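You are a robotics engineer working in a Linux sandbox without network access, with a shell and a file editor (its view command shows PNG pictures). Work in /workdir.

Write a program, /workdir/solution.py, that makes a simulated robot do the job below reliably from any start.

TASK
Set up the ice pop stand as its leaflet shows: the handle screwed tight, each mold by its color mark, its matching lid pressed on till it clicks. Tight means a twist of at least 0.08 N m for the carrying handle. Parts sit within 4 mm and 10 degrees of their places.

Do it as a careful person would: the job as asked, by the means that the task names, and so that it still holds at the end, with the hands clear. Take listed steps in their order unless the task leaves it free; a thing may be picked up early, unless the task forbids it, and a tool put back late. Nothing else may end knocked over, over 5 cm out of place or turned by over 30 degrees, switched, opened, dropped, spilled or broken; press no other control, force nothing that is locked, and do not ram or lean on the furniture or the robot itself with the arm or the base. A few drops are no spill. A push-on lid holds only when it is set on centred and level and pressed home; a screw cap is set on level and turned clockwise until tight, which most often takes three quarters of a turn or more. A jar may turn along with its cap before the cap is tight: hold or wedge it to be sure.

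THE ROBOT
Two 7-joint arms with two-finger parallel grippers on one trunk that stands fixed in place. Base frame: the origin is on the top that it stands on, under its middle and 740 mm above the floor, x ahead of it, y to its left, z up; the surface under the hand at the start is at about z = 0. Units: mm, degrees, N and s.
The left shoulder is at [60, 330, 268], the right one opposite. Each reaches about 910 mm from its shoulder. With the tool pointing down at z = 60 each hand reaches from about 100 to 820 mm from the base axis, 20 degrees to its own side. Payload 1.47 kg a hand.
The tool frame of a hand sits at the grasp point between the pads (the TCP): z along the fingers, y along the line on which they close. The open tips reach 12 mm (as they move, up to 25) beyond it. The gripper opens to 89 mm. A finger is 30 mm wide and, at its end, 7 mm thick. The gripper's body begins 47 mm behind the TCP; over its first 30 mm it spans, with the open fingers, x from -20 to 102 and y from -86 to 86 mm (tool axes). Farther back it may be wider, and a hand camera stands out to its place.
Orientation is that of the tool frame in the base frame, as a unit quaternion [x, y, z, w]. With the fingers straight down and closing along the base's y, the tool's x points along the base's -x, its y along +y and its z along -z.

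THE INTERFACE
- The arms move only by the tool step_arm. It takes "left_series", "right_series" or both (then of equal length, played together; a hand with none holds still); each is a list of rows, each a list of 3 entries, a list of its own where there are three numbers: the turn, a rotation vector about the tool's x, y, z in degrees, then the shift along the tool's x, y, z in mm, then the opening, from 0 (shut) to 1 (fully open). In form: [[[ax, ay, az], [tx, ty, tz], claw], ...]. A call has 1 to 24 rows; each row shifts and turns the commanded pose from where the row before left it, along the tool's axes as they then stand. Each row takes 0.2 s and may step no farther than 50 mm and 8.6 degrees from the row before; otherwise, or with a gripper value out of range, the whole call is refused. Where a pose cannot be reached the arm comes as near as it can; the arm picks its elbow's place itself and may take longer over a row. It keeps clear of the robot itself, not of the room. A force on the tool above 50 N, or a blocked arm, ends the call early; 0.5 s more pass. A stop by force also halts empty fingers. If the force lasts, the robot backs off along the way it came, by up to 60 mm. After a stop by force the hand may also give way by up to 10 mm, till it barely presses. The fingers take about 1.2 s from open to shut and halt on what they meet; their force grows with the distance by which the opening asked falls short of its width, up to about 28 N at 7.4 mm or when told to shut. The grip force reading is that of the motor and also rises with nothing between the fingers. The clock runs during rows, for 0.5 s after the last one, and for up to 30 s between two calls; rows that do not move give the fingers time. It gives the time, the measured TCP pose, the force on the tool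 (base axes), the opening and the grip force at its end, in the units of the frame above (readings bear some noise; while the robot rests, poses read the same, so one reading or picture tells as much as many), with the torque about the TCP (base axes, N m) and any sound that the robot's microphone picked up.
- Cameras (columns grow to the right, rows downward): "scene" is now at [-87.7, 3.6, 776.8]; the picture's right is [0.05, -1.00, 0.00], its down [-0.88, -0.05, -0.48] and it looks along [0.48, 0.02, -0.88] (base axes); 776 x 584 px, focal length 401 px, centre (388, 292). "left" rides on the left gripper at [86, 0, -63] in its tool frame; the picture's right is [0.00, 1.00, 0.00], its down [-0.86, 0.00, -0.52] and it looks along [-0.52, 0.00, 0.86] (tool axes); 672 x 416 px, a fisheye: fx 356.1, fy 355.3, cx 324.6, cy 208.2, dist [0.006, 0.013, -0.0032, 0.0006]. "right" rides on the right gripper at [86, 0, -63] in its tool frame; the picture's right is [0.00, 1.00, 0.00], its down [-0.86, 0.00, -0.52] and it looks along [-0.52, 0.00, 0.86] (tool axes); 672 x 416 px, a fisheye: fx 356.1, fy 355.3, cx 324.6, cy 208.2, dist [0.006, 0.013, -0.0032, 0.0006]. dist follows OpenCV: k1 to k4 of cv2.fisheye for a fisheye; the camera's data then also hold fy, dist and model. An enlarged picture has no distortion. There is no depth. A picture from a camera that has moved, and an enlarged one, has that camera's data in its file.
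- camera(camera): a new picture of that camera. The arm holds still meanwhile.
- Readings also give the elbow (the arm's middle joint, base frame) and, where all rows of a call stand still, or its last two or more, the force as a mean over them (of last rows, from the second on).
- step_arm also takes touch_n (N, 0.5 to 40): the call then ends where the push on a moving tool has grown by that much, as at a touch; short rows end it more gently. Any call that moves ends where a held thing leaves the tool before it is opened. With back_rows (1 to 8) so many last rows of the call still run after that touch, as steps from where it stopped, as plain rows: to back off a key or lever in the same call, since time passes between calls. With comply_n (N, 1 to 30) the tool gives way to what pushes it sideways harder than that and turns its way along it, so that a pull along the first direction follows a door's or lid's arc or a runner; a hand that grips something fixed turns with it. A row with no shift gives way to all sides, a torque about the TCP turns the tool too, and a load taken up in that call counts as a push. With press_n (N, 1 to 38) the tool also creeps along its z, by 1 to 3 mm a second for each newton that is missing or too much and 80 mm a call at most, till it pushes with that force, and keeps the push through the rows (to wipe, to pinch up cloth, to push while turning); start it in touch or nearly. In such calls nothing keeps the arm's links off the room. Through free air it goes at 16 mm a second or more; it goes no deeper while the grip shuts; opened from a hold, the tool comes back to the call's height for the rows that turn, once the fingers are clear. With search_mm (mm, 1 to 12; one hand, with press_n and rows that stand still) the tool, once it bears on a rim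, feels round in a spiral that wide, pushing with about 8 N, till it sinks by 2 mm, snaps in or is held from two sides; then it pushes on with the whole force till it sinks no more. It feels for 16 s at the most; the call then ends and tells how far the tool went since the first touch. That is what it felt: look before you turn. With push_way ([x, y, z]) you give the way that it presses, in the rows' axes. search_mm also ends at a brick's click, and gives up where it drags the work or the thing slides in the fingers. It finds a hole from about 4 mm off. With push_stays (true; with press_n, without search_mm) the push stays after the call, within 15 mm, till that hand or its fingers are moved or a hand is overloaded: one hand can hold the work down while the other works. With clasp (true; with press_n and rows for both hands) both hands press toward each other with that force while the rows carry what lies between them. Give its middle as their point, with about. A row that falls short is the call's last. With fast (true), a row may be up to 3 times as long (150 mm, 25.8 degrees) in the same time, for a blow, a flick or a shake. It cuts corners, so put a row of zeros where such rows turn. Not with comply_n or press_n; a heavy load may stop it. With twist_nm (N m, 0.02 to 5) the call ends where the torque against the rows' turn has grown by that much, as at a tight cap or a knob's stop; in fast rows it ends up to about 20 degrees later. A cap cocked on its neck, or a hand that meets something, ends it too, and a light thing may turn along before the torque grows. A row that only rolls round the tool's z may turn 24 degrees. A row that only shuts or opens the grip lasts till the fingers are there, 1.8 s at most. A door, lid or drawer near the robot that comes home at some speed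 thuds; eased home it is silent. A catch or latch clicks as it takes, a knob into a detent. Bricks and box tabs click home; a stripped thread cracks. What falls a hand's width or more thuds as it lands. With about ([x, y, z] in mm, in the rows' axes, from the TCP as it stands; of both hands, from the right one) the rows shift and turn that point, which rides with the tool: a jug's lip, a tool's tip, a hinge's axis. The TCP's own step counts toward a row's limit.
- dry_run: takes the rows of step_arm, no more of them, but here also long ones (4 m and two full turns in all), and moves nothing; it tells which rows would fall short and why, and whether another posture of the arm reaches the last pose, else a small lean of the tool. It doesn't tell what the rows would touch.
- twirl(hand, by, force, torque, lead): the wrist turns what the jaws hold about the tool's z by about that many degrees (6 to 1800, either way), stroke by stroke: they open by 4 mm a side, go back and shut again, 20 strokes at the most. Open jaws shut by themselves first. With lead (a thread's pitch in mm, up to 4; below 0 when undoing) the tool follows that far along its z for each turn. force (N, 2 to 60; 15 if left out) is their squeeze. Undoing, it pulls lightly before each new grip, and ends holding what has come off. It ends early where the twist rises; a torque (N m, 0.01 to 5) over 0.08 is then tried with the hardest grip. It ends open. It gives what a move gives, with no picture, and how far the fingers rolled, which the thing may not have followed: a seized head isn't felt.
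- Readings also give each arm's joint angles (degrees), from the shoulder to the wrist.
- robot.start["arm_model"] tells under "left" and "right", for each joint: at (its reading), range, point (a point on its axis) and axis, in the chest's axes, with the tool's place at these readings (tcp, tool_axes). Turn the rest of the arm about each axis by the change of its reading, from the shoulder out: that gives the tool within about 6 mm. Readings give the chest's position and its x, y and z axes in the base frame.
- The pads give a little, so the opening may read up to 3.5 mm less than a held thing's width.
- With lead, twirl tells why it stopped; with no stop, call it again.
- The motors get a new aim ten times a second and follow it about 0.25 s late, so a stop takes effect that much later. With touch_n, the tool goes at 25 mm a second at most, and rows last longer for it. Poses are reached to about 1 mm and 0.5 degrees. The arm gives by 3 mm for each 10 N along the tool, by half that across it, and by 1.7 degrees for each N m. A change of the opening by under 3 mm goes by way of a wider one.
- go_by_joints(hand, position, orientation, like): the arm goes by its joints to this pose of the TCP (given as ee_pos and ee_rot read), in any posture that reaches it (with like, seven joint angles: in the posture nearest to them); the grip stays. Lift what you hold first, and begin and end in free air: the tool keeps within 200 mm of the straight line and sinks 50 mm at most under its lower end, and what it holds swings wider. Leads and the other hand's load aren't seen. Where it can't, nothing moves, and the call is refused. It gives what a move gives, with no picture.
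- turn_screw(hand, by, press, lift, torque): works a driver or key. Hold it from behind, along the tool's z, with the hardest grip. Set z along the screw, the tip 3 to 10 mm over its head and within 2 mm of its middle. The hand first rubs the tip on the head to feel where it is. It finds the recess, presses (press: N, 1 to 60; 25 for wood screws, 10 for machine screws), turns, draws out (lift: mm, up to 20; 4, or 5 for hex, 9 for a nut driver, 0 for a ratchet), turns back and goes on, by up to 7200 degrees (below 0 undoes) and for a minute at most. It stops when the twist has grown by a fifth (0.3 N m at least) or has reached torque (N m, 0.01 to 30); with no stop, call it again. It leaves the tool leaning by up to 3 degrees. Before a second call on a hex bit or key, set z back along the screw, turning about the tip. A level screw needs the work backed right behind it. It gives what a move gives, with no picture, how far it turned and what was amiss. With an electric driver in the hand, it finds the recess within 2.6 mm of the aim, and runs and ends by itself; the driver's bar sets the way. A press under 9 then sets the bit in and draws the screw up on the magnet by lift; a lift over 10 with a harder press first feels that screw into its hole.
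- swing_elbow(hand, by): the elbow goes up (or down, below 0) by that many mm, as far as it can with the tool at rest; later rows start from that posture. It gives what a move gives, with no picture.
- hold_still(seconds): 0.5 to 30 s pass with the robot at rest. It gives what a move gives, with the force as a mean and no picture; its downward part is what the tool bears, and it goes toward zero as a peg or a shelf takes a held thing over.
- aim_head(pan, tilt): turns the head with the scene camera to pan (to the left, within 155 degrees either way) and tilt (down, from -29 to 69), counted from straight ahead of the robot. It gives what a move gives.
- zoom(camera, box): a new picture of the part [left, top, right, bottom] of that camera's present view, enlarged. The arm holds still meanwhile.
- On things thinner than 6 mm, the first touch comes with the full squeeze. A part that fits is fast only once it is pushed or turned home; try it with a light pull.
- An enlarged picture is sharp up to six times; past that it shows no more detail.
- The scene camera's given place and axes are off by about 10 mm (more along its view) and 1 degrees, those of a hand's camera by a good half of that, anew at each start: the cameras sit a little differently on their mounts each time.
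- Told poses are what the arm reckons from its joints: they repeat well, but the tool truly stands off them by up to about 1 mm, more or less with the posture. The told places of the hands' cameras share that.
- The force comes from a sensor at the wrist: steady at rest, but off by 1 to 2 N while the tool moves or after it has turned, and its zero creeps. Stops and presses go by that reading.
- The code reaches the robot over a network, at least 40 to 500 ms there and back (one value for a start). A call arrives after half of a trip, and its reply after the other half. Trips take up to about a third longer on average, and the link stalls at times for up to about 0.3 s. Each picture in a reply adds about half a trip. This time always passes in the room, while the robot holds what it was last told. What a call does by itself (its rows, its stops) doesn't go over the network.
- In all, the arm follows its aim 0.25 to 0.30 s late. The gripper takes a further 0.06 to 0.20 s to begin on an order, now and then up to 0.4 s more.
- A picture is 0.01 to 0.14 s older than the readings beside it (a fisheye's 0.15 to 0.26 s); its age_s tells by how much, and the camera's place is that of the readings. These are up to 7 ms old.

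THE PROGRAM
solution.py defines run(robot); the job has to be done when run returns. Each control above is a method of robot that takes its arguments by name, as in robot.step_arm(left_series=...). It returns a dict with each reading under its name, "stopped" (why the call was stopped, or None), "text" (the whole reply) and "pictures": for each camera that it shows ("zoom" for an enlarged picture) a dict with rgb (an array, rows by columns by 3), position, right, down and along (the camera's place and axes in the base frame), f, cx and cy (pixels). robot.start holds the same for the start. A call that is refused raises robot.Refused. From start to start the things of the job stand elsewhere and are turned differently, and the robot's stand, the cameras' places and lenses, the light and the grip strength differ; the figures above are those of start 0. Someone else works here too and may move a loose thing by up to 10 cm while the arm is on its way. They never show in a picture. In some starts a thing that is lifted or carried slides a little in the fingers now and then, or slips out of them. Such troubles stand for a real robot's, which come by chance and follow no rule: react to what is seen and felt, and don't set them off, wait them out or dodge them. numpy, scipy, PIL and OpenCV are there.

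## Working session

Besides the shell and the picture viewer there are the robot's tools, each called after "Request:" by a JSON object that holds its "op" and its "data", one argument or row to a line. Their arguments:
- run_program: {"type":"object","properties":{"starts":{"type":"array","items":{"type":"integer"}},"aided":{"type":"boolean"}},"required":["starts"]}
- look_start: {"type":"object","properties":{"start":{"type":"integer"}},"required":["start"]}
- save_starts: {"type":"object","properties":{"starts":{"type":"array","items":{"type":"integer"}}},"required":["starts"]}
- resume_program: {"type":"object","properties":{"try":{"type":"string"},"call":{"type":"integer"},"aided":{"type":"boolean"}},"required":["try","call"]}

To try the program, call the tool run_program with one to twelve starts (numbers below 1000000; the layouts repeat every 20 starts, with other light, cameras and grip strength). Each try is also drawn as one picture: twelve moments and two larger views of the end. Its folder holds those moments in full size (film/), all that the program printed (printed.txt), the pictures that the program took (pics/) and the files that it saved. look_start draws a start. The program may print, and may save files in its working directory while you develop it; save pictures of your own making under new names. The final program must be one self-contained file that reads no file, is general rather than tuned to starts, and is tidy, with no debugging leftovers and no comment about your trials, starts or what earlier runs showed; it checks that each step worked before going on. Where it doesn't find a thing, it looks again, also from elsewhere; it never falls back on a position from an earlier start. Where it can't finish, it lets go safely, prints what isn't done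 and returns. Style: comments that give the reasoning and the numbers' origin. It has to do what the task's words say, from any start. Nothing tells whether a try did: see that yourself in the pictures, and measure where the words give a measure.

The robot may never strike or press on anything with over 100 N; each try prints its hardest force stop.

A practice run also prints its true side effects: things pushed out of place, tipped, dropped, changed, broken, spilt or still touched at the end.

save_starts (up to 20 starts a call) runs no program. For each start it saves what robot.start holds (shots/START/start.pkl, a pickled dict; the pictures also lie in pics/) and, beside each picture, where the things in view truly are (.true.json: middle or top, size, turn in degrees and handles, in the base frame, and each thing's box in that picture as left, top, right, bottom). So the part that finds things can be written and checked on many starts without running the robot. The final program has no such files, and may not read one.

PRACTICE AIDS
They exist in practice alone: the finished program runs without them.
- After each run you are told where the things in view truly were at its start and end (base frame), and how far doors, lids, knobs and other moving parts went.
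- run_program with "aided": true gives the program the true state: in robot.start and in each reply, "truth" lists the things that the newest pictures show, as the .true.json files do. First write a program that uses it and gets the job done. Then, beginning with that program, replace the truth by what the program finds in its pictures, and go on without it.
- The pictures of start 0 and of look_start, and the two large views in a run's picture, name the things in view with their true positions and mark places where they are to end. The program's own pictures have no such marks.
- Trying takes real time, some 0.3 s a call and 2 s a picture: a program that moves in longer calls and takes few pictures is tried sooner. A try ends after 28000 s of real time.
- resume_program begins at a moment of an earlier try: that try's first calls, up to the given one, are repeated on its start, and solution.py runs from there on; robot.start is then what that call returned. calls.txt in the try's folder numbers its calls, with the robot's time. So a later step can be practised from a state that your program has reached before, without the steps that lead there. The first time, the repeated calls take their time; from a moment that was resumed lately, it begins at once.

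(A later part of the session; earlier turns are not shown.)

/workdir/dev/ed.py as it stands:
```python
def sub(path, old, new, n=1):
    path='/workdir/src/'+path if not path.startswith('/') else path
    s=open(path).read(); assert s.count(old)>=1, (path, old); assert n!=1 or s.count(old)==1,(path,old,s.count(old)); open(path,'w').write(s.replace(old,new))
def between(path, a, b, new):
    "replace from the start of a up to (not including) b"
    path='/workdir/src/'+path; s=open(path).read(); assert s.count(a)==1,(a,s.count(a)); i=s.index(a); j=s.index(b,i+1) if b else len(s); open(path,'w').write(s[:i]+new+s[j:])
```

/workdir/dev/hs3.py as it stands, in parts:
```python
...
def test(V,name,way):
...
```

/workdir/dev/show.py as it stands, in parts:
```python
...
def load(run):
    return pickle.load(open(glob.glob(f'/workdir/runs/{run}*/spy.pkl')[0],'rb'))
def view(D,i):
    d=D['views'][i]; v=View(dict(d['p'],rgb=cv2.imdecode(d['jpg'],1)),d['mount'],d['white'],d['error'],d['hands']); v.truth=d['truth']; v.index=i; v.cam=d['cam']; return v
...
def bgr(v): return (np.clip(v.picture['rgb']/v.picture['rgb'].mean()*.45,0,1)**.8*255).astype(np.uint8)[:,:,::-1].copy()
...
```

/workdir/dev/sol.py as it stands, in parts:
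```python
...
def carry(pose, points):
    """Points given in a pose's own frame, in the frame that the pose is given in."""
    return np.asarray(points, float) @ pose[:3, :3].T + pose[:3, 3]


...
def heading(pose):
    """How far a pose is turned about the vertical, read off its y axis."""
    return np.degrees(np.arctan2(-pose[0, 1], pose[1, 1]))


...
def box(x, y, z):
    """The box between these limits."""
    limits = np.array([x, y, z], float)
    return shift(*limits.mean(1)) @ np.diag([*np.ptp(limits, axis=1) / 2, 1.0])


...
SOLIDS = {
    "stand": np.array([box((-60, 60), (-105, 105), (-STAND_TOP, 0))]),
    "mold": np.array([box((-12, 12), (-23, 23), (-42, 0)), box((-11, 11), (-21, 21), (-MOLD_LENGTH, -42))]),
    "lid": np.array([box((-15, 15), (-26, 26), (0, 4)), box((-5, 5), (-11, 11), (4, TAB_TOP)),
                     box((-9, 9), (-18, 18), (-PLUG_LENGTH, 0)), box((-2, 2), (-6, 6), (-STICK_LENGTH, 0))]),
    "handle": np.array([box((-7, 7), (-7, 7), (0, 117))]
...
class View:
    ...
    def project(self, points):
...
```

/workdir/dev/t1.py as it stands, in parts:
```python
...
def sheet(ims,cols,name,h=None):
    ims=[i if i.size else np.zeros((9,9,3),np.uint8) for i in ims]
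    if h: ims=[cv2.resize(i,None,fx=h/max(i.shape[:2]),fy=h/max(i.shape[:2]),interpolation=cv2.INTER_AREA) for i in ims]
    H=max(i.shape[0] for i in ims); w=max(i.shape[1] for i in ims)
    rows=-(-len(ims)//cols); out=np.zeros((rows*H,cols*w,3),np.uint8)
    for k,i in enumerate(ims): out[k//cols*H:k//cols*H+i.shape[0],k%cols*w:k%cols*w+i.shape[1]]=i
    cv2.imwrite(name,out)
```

View /workdir/runs/019_start108/film.png

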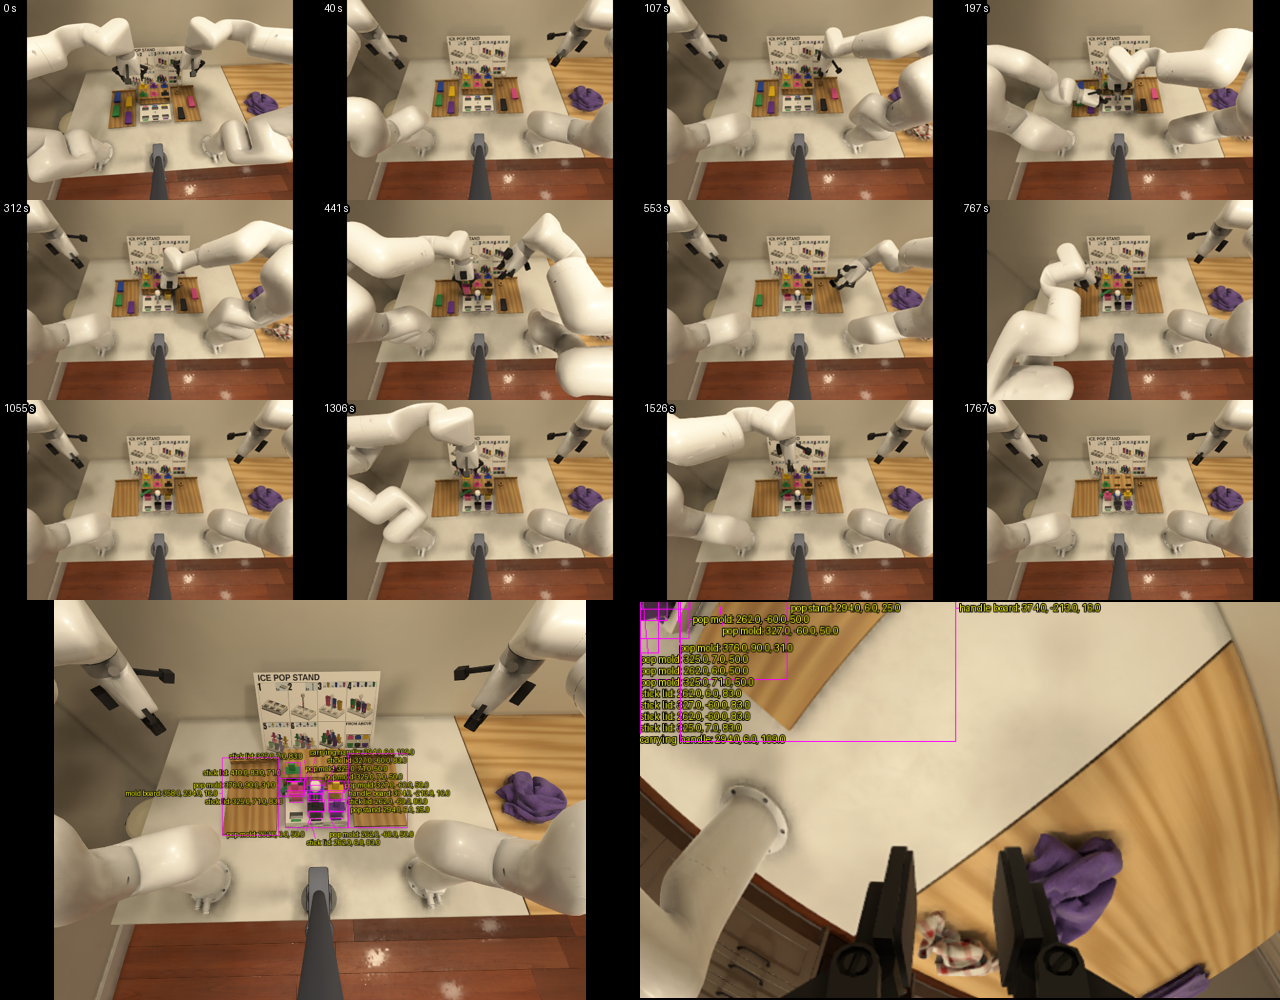

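```bash
cd /workdir && sed -n '/t674\] hunt/,/t782\] hunt/p' runs/019_start108/printed.txt | grep -E "mold green|locate|pick" | cut -c1-150; sed -n '/pick black mold/,/t631\] locate/p' runs/019_start109/printed.txt | grep -vE "\(s1\)" | cut -c1-230; grep -B3 "fell short" runs/019_start109/printed.txt | cut -c1-250;  sed -n '/blue mold is no longer/,/t337\] locate/p' runs/019_start104/printed.txt | grep "mold blue" | cut -c1-200
```

```text
   fit93 mold green v63(s1) s0.33 [344.2 120.3  32.1] h101 err[-4.6 -2.4  0.7] tilt 89/81 0.1s
   fit94 mold green v63(s1) s0.44 [345.7  68.5  90.7] h7 err[ 11.9 -16.1  59. ] tilt 89/81 0.0s
   fit95 mold green v63(s1) s0.25 [376.5 112.7  21.9] h-146 err[-34.6  -1.2 -10.2] tilt 89/81 0.0s
   fit96 mold green v63(s1) s0.40 [404.6  57.1 101.8] h104 err[26.8  9.5 70.1] tilt 89/81 0.0s
   fit97 mold green v63(s1) s0.39 [415.6  22.6  89.9] h93 err[ 37.3 -25.   58.4] tilt 89/81 0.0s
   fit98 mold green v63(s1) s0.45 [365.8  67.4  77.7] h135 err[42.4 -2.2 70.2] tilt 177/0 0.0s
   fit99 mold green v63(s1) s0.00 [259.9  71.3  92.9] h1 err[-65.1   0.3   0.4] tilt 0/0 0.0s
   fit100 mold green v63(s1) s0.00 [286.6 272.6  22.1] h2 err[-46.9 184.4  -9.9] tilt 89/81 0.0s
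[248 t674] locate green mold 
   fit101 mold green v66(l3) s0.13 [378.4  87.6  65.6] h-43 err[ 0.8 -4.5 77. ] tilt 177/81 0.9s
   fit102 mold green v66(l3) s0.31 [415.1  78.5  77.1] h-4 err[14.3 -9.1 80.5] tilt 144/81 1.2s
[254 t691] locate green mold 
   fit103 mold green v69(l3) s0.23 [421.3  80.8  87.6] h-175 err[  3.1 -12.7  53.3] tilt 86/81 0.8s
   fit104 mold green v69(l3) s0.51 [411.4  76.7  94.4] h6 err[24.8  6.1 27.1] tilt 31/81 1.4s
   fit105 mold green v70(s1) s0.23 [398.5  55.2  29.1] h-15 err[-3.  -0.9 -0.8] tilt 91/81 0.1s
   fit106 mold green v70(s1) s0.15 [376.9 112.8  21. ] h-145 err[-34.1  -1.2 -10.7] tilt 89/81 0.0s
   fit107 mold green v70(s1) s0.25 [346.3  67.2  90.4] h19 err[ 9.8 -9.2 51.7] tilt 80/81 0.0s
   fit108 mold green v70(s1) s0.42 [364.5  67.1  78.8] h132 err[40.7 -2.3 71.2] tilt 177/0 0.0s
   fit109 mold green v70(s1) s0.30 [406.   79.6  80.6] h-2 err[27.3 -5.3 91.8] tilt 172/81 0.0s
   fit110 mold green v70(s1) s0.17 [420.2 138.8 101.8] h-59 err[31.4  8.5 66.2] tilt 84/81 0.0s
   fit111 mold green v70(s1) s0.00 [259.9  71.3  92.9] h1 err[-65.1   0.3   0.4] tilt 0/0 0.0s
   fit112 mold green v70(s1) s0.00 [286.6 272.6  22.1] h2 err[-46.9 184.4  -9.9] tilt 89/81 0.0s
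   fit113 mold green v71(l1) s0.46 [413.6  56.9 103.9] h175 err[40.1  9.3 71.7] tilt 88/81 0.1s
   fit114 mold green v71(l1) s0.00 [372.4  69.8  32.8] h-174 err[-8.  22.  -0.2] tilt 87/81 0.0s
   fit115 mold green v71(l1) s0.31 [412.6  80.3  80.8] h-2 err[35.9 -8.6 92.2] tilt 178/81 0.0s
   fit116 mold green v71(l1) s0.00 [252.4 122.3  21.8] h-96 err[-14.   75.  -29.2] tilt 89/0 0.0s
   fit117 mold green v71(l1) s0.30 [399.1  13.5  92.3] h84 err[ 27.5 -34.2  60.3] tilt 89/81 0.0s
   fit118 mold green v71(l1) s0.36 [426.7  76.8  90. ] h178 err[  8.2 -11.7  60. ] tilt 91/81 0.0s
   fit119 mold green v71(l1) s0.07 [259.8  70.5  92.8] h1 err[-65.3  -0.5   0.3] tilt 0/0 0.0s
   fit120 mold green v71(l1) s0.00 [286.6 272.6  22.1] h2 err[-46.9 184.4  -9.9] tilt 89/81 0.0s
[266 t733] locate green mold 
   fit121 mold green v75(l3) s0.22 [404.1 145.   86. ] h-21 err[28.4 12.5 53.6] tilt 88/81 0.9s
   fit122 mold green v75(l3) s0.44 [414.8  55.4  32.4] h-156 err[ 35.1 -15.2  39. ] tilt 152/81 1.2s
   fit123 mold green v72(l1) s0.35 [344.4 126.3  23.5] h-39 err[ 1.6  9.8 -9.1] tilt 88/81 0.1s
   fit124 mold green v72(l1) s0.33 [388.1  44.1  48.3] h131 err[-15.9 -13.9  17. ] tilt 90/81 0.0s
   fit125 mold green v72(l1) s0.10 [423.6  37.   33.1] h-109 err[ 18.6 -21.9   1. ] tilt 88/81 0.0s
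   fit126 mold green v72(l1) s0.13 [357.1  35.4  92.3] h37 err[ 15.1 -29.3  59.1] tilt 87/81 0.0s
   fit127 mold green v72(l1) s0.03 [385.9  19.1  91.9] h121 err[ 39.  -15.5  40.1] tilt 88/0 0.0s
   fit128 mold green v72(l1) s0.10 [389.3 103.3  32.8] h-149 err[-8.2 49.8 -0.5] tilt 87/81 0.0s
   fit129 mold green v72(l1) s0.00 [259.9  71.3  92.9] h1 err[-65.1   0.3   0.4] tilt 0/0 0.0s
   fit130 mold green v72(l1) s0.00 [286.6 272.6  22.1] h2 err[-46.9 184.4  -9.9] tilt 89/81 0.0s
[272 t748] locate green mold 
   fit131 mold green v77(l2) s0.44 [355.5 115.   12.2] h-42 err[ 11.   -3.5 -19.6] tilt 89/81 0.5s
   fit132 mold green v77(l2) s0.85 [357.8 120.9  15.3] h42 err[-0.2 -4.1  0.5] tilt 112/81 0.7s
[277 t771] pick green mold
   fit135 mold green v78(s1) s0.35 [357.5 120.6  15.3] h41 err[-0.9 -4.6  0.5] tilt 112/81 0.1s
   fit136 mold green v78(s1) s0.33 [357.1 120.2  15.3] h44 err[ 0.2 -4.2  0.5] tilt 112/81 0.1s
   fit137 mold green v78(s1) s0.23 [376.8 112.7  21.8] h-145 err[-34.2  -1.5 -10.3] tilt 89/81 0.1s
[195 t564] pick black mold
   fit82 mold black v52(r1) s1.00 [ 137.9 -182.8   21.8] h3 err[ 0.3  1.2 -0.3] tilt 89/89 0.2s
   fit83 mold black v53(r1) s1.00 [ 137.7 -183.4   22. ] h3 err[ 0.1  0.8 -0. ] tilt 89/89 0.2s
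   [202 t585] step_arm right [ 200.1 -183.3   57.3] F[-0.2  0.  -0.1] w56.4  right hand out of reach, approached as far as the arm can: row 8 (row 8: the arm would meet the robot's body; short by 5.0 mm and 0.0 degrees)
Trouble: the fingers did not get round the black mold.
[203 t587] look_round
[207 t596] pick black mold
   fit94 mold black v55(r1) s1.00 [ 138.  -183.1   22. ] h3 err[ 0.5  1.  -0. ] tilt 89/89 0.3s
   fit95 mold black v56(r1) s1.00 [ 137.7 -183.4   21.9] h3 err[ 0.1  0.6 -0.1] tilt 89/89 0.2s
[216 t619] hand_over right
   [217 t624] step_arm right [ 249.6 -207.7  162.9] F[0.1 1.6 1.2] w0.0 stopped in row 17 (right hand): the held thing left the tool 
Trouble: the black mold slipped out of the right hand.
[218 t626] look_round
[221 t631] hunt black mold
[222 t631] locate black mold 
[228 t649] pick black mold
   fit115 mold black v62(r1) s0.99 [ 223.3 -222.2   21.4] h-94 err[ 0.5  1.2 -0.7] tilt 89/89 0.2s
   fit116 mold black v63(r1) s0.89 [ 223.1 -222.6   21.2] h-94 err[ 0.2  0.8 -0.9] tilt 89/89 0.2s
[237 t681] hand_over right
   fit117 mold black v65(l2) s0.60 [ 319.8 -104.4  234. ] h91 err[-0.4  0.7  0.3] tilt 37/37 0.3s
   fit118 mold black v65(l2) s0.59 [ 319.8 -104.5  234. ] h91 err[-0.4  0.8  0.2] tilt 37/37 0.6s
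[251 t720] seat_mold left 
   fit119 stand any v67(l1) s1.00 [201.2  -7.7  37.4] h-0 err[-1.8 -0.7 -0.1] tilt 0/0 0.1s
   fit120 mold black v67(l2) s0.78 [168.   -6.6 191.5] h-180 err[-0.4 -0.3 -1. ] tilt 1/0 0.3s
   fit121 mold black v68(l1) s1.00 [168.8  -7.8  92. ] h-1 err[-0.1 -0.9 -0.5] tilt 2/0 0.1s
[261 t743] pick green mold
   fit122 mold green v69(l1) s1.00 [197.3 288.2  22.4] h1 err[-1.2 -0.4  0.3] tilt 89/89 0.2s
   fit123 mold green v70(l1) s1.00 [197.4 288.2  22.6] h1 err[-1.1 -0.3  0.5] tilt 89/89 0.2s
[269 t761] hand_over left
   [270 t765] step_arm left [320.5 237.3 202.3] F[-0.1 -0.1 -0.4] w0.0 stopped in row 14 (left hand): the held thing left the tool heard: thud
Trouble: the green mold slipped out of the left hand.
[271 t767] look_round
[273 t770] hunt green mold
[274 t770] locate green mold 
   fit140 mold green v75(l3) s0.98 [175.6 122.1  16.1] h34 err[-2.  -0.6  0.6] tilt 95/95 0.8s
[280 t788] pick green mold
   fit141 mold green v76(l1) s0.99 [176.4 121.6  15.7] h34 err[-1.3 -1.1  0.2] tilt 95/95 0.2s
   fit142 mold green v77(l1) s1.00 [176.6 122.1  15.9] h34 err[-1.  -0.6  0.4] tilt 95/95 0.2s
[288 t807] hand_over left
   fit143 mold green v79(r2) s0.70 [322.5 104.3 232.2] h88 err[ 0.  -1.   0.5] tilt 38/37 0.2s
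   fit144 mold green v79(r2) s0.71 [322.4 102.7 232.4] h89 err[ 0.1 -1.9  1.1] tilt 39/37 0.5s
[301 t844] seat_mold right 
   fit145 stand any v81(r1) s0.98 [203.4  -7.2  37.3] h-0 err[ 0.3 -0.2 -0.2] tilt 0/0 0.2s
   fit146 mold green v81(r2) s0.86 [165.3  58.9 195.8] h0 err[-1.   0.1  0.3] tilt 3/2 0.3s
   fit147 mold green v82(r1) s0.99 [172.2  60.1  92.2] h-1 err[ 0.6 -0.4 -0.3] tilt 1/0 0.1s
[311 t866] pick yellow lid
   fit148 lid yellow v83(l1) s1.00 [377.4  82.6  79.1] h0 err[-0.5 -0.4 -0.9] tilt 0/0 0.2s
   fit149 lid yellow v84(l1) s1.00 [377.1  83.   78.7] h1 err[-0.8  0.  -1.3] tilt 0/0 0.3s
[324 t900] press_lid left 
   fit150 stand any v85(l1) s0.94 [201.1  -7.1  37.3] h-0 err[-1.9 -0.1 -0.2] tilt 0/0 0.2s
   fit151 lid yellow v85(l1) s0.97 [239.6 -73.6 205.9] h179 err[-0.5 -0.6 -0.1] tilt 0/1 0.2s
   fit152 mold yellow v85(l1) s0.80 [233.1 -73.5  92.7] h-0 err[-0.   0.4  0.2] tilt 0/0 0.0s
   [327 t911] step_arm left [235.9 -74.2 132.1] F[-0.5  0.   1.3] w22.0 stopped in row 22 (left hand): TOUCH heard: snap
   fit153 lid yellow v86(l1) s0.88 [233.7 -74.3  91.3] h-0 err[-1.6 -0.3 -0.7] tilt 2/0 0.1s
[330 t915] pick blue lid
   fit154 lid blue v87(r1) s0.99 [379.1 -69.6  79.4] h0 err[ 1.1 -0.6 -0.6] tilt 0/0 0.2s
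   fit155 lid blue v88(r1) s1.00 [379.3 -69.5  79.2] h0 err[ 1.4 -0.5 -0.8] tilt 0/0 0.2s
[342 t945] press_lid right 
   fit156 stand any v89(r1) s0.82 [202.2  -6.9  37.3] h-0 err[-0.8  0.1 -0.2] tilt 0/0 0.1s
   fit157 lid blue v89(r1) s0.85 [237.3  -7.3 210.2] h179 err[-0.6 -0.3 -0.8] tilt 0/0 0.1s
   fit158 mold blue v89(r1) s0.81 [234.3  -6.5  92.7] h-0 err[0.2 0.5 0.2] tilt 0/0 0.0s
   [345 t956] step_arm right [237.   -6.2 128. ] F[-0.3 -0.3  1.2] w22.0 stopped in row 22 (right hand): TOUCH heard: snap
   fit159 lid blue v90(r1) s0.84 [234.3  -6.5  91.9] h0 err[-0.   0.5 -0.1] tilt 2/0 0.1s
[348 t960] pick pink lid
   fit160 lid pink v91(l1) s0.87 [309.2   7.1  79.5] h3 err[-0.8  0.1 -0.5] tilt 0/0 0.2s
   fit161 lid pink v92(l1) s0.91 [309.6   7.2  79.1] h3 err[-0.4  0.2 -0.9] tilt 0/0 0.2s
[358 t982] press_lid left 
   fit162 stand any v93(l1) s0.79 [201.   -8.   37.3] h-0 err[-2.  -1.  -0.2] tilt 0/0 0.1s
   fit163 lid pink v93(l1) s0.97 [238.7  57.7 208.9] h-2 err[-1.5 -0.3 -1.1] tilt 1/0 0.1s
   fit164 mold pink v93(l1) s0.84 [235.6  58.2  92.7] h-1 err[-0.5 -0.8  0.2] tilt 0/0 0.0s
   [361 t992] step_arm left [237.1  59.1 129.2] F[-1.6  0.   1.7] w22.4 stopped in row 22 (left hand): TOUCH heard: snap
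   fit165 lid pink v94(l1) s0.78 [234.9  58.5  92.3] h-1 err[-1.5 -0.5  0.3] tilt 2/0 0.1s
[364 t996] pick purple lid
   fit166 lid purple v95(l1) s1.00 [377.5   7.   79.2] h0 err[-0.5 -0.  -0.8] tilt 0/0 0.2s
   fit167 lid purple v96(l1) s1.00 [377.6   7.2  78.7] h0 err[-0.4  0.2 -1.3] tilt 0/0 0.2s
[374 t1018] press_lid left 
   fit168 stand any v97(l1) s1.00 [201.1  -7.8  37.3] h-0 err[-1.9 -0.8 -0.2] tilt 0/0 0.1s
   fit169 lid purple v97(l1) s0.90 [163.6 -74.3 210.4] h1 err[-0.4 -0.4 -0.6] tilt 1/1 0.1s
   fit170 mold purple v97(l1) s0.86 [169.3 -73.7  92.8] h-0 err[-1.8 -0.7  0.3] tilt 0/0 0.0s
   [377 t1029] step_arm left [169.2 -74.5 127.7] F[-0.7  0.2  1.1] w22.0 stopped in row 22 (left hand): TOUCH heard: snap
   fit171 lid purple v98(l1) s0.85 [168.8 -73.7  91. ] h-1 err[-0.   0.3 -1. ] tilt 1/0 0.1s
[380 t1033] pick black lid
   fit172 lid black v99(r1) s0.84 [309.4 -68.9  79.6] h0 err[-0.5  0.1 -0.3] tilt 0/0 0.2s
   fit173 lid black v100(r1) s0.97 [309.5 -68.8  79.4] h0 err[-0.5  0.2 -0.6] tilt 0/0 0.2s
[391 t1062] press_lid right 
   fit174 stand any v101(r1) s1.00 [202.5  -7.1  37.2] h-0 err[-0.5 -0.1 -0.3] tilt 0/0 0.1s
   fit175 lid black v101(r1) s0.74 [164.   -8.4 208.6] h179 err[ 1.1 -0.5 -0.4] tilt 1/0 0.1s
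   fit176 lid black v101(r1) s0.75 [163.9  -8.4 208.9] h180 err[ 1.1 -0.5 -0.1] tilt 2/0 0.4s
   fit177 mold black v101(r1) s0.85 [170.2  -7.6  92.8] h-1 err[ 0.1 -0.5  0.3] tilt 0/0 0.0s
   [394 t1073] step_arm right [169.6  -7.6 128.9] F[ 1.7 -0.4  0.1] w22.0 stopped in row 22 (right hand): TOUCH heard: snap
   fit178 lid black v102(r1) s0.80 [170.4  -6.7  91.8] h-2 err[ 0.7  0.1 -0.2] tilt 2/0 0.1s
[397 t1077] pick green lid
   fit179 lid green v103(l1) s1.00 [308.5  82.7  79.5] h0 err[-1.5 -0.3 -0.5] tilt 0/0 0.2s
   fit180 lid green v104(l1) s0.93 [309.4  82.4  79.3] h2 err[-0.6 -0.6 -0.7] tilt 0/0 0.2s
[409 t1108] press_lid left 
   fit181 stand any v105(l1) s0.99 [201.2  -7.6  37.2] h-0 err[-1.8 -0.6 -0.3] tilt 0/0 0.1s
   fit182 lid green v105(l1) s0.88 [166.8  59.2 208.6] h178 err[-0.1 -0.9 -1.4] tilt 1/1 0.1s
   fit183 mold green v105(l1) s0.88 [169.8  59.9  92.7] h-0 err[-2.3 -0.1  0.2] tilt 0/0 0.0s
   [412 t1119] step_arm left [167.9  59.5 128.6] F[0.  0.2 1.1] w22.4 stopped in row 22 (left hand): TOUCH heard: snap
   fit184 lid green v106(l1) s0.84 [169.2  59.2  91.4] h-0 err[-0.5 -0.8 -0.6] tilt 1/0 0.1s
[415 t1123] inspect
[415 t1123] look_round
All parts are fitted.
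END calls 418 views 109 t 1128 cpu 121 real 1735 rss 301
   fit66 mold purple v44(l1) s1.00 [138.5 200.9  22.3] h1 err[-1.  -1.6  0.2] tilt 89/89 0.2s
   fit67 mold purple v45(l1) s1.00 [138.4 201.   22.7] h1 err[-1.1 -1.4  0.7] tilt 89/89 0.2s
   [168 t492] step_arm left [200.5 205.5 126.1] F[-0.2  0.1 -0.2] w41.6  left hand out of reach, approached as far as the arm can: row 5 (row 5: the arm would meet the robot's body; short by 9.0 mm and 0.0 degrees)
Trouble: the left arm fell short: None.
   fit75 mold blue v33(s1) s0.79 [418.4 196.1  20.4] h-23 err[ 0.4  1.4 -0.9] tilt 90/89 0.1s
   fit76 mold blue v33(s1) s0.48 [395.6 208.6  20.6] h-21 err[-21.8  15.1  -1.3] tilt 89/89 0.0s
   fit77 mold blue v33(s1) s0.28 [484.8 -45.7  90.4] h-93 err[121.5 183.9  70. ] tilt 91/89 0.0s
   fit78 mold blue v33(s1) s0.41 [476.2 -72.2  79.5] h-2 err[118.7 202.7 100.8] tilt 174/89 0.0s
   fit79 mold blue v33(s1) s0.36 [479.7  -7.6  93.8] h-88 err[  24.1 -228.    70.2] tilt 87/89 0.0s
   fit80 mold blue v33(s1) s0.42 [443.  205.2  22. ] h-115 err[-31.8 -11.4   0.1] tilt 89/89 0.0s
   fit81 mold blue v33(s1) s0.00 [261.5   0.6  92.8] h1 err[ -0.5 -66.4   0.3] tilt 0/0 0.0s
   fit82 mold blue v33(s1) s0.00 [419.7 270.8  22.3] h-1 err[ 5.2 92.4  0.3] tilt 89/89 0.0s
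```

```bash
cd /workdir/dev && python3 show.py 019_start108 s560 v76 v77 f132 v75 v72 && echo ok
```

```text
ok
```

View /workdir/pics/a.png

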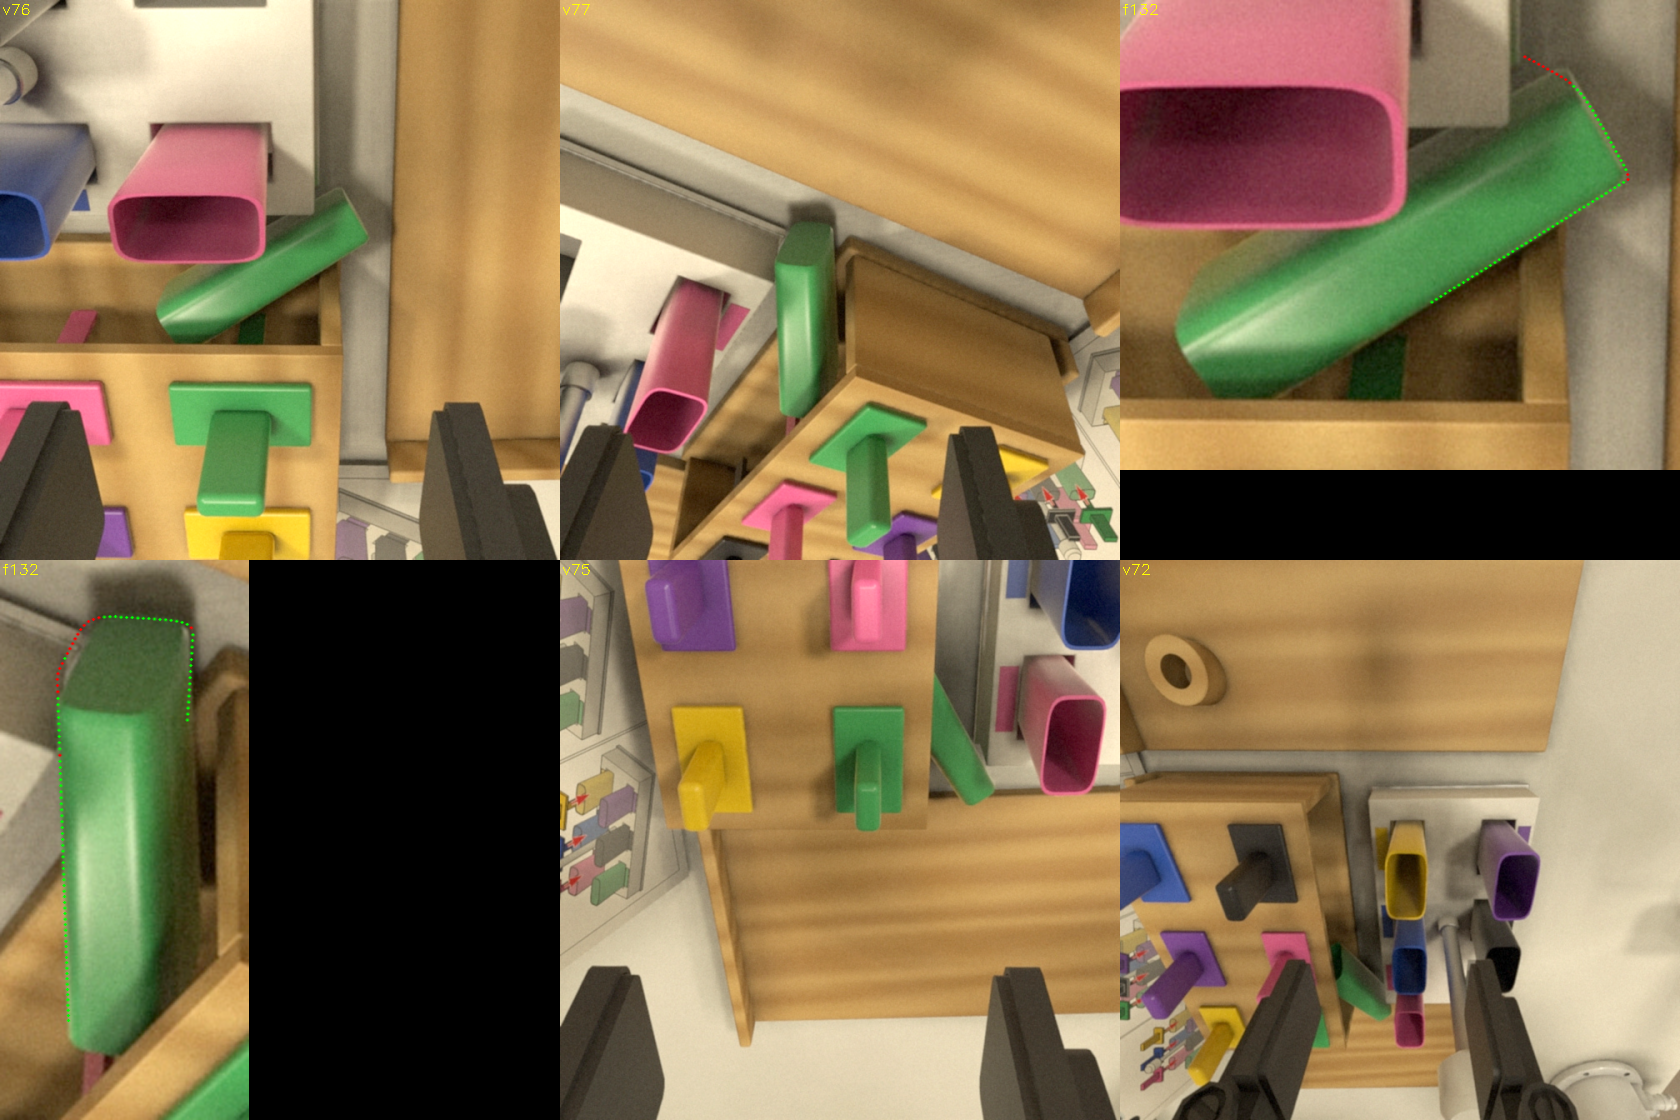

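```bash
cd /workdir
cd dev && cat > wire.py <<'EOF'
from show import *
def wire(v,boxes,col=(0,0,255),im=None):
    im=bgr(v) if im is None else im; C=np.array(list(itertools.product((-1,1),repeat=3)))
    for b in boxes:
        for i,j in itertools.combinations(range(8),2):
            if (C[i]!=C[j]).sum()==1:
                P=carry(b,np.linspace(C[i],C[j],12))
                if ((P-v.origin)@v.axes[2]).min()>5: cv2.polylines(im,[np.round((v.project(P)-.5)*8).astype(np.int32)],False,col,1,cv2.LINE_AA,3)
    return im
if __name__=='__main__':
    D=load('019_start108'); st=D['ckpt'][277]; rack=st['extra']['rack']; print(rack[:3,3],heading(rack),st['parts'][0][0][:3,3])
    B=[box((-60,70),(-114,114),(-5,0)),box((-60,70),(108,114),(-74,-5)),box((-60,70),(-114,-108),(-74,-5)),box((-65,75),(-118,118),(-80,-74))]
    sheet([wire(view(D,i),[rack@b for b in B]+[st['parts'][0][0]@SOLIDS['stand'][0]]) for i in (76,77,75,72)],2,'/workdir/pics/a.png')
EOF
python3 wire.py
```

```text
[442.7    8.07  79.92] 0.24154717580910173 [293.09   5.86  37.35]
```

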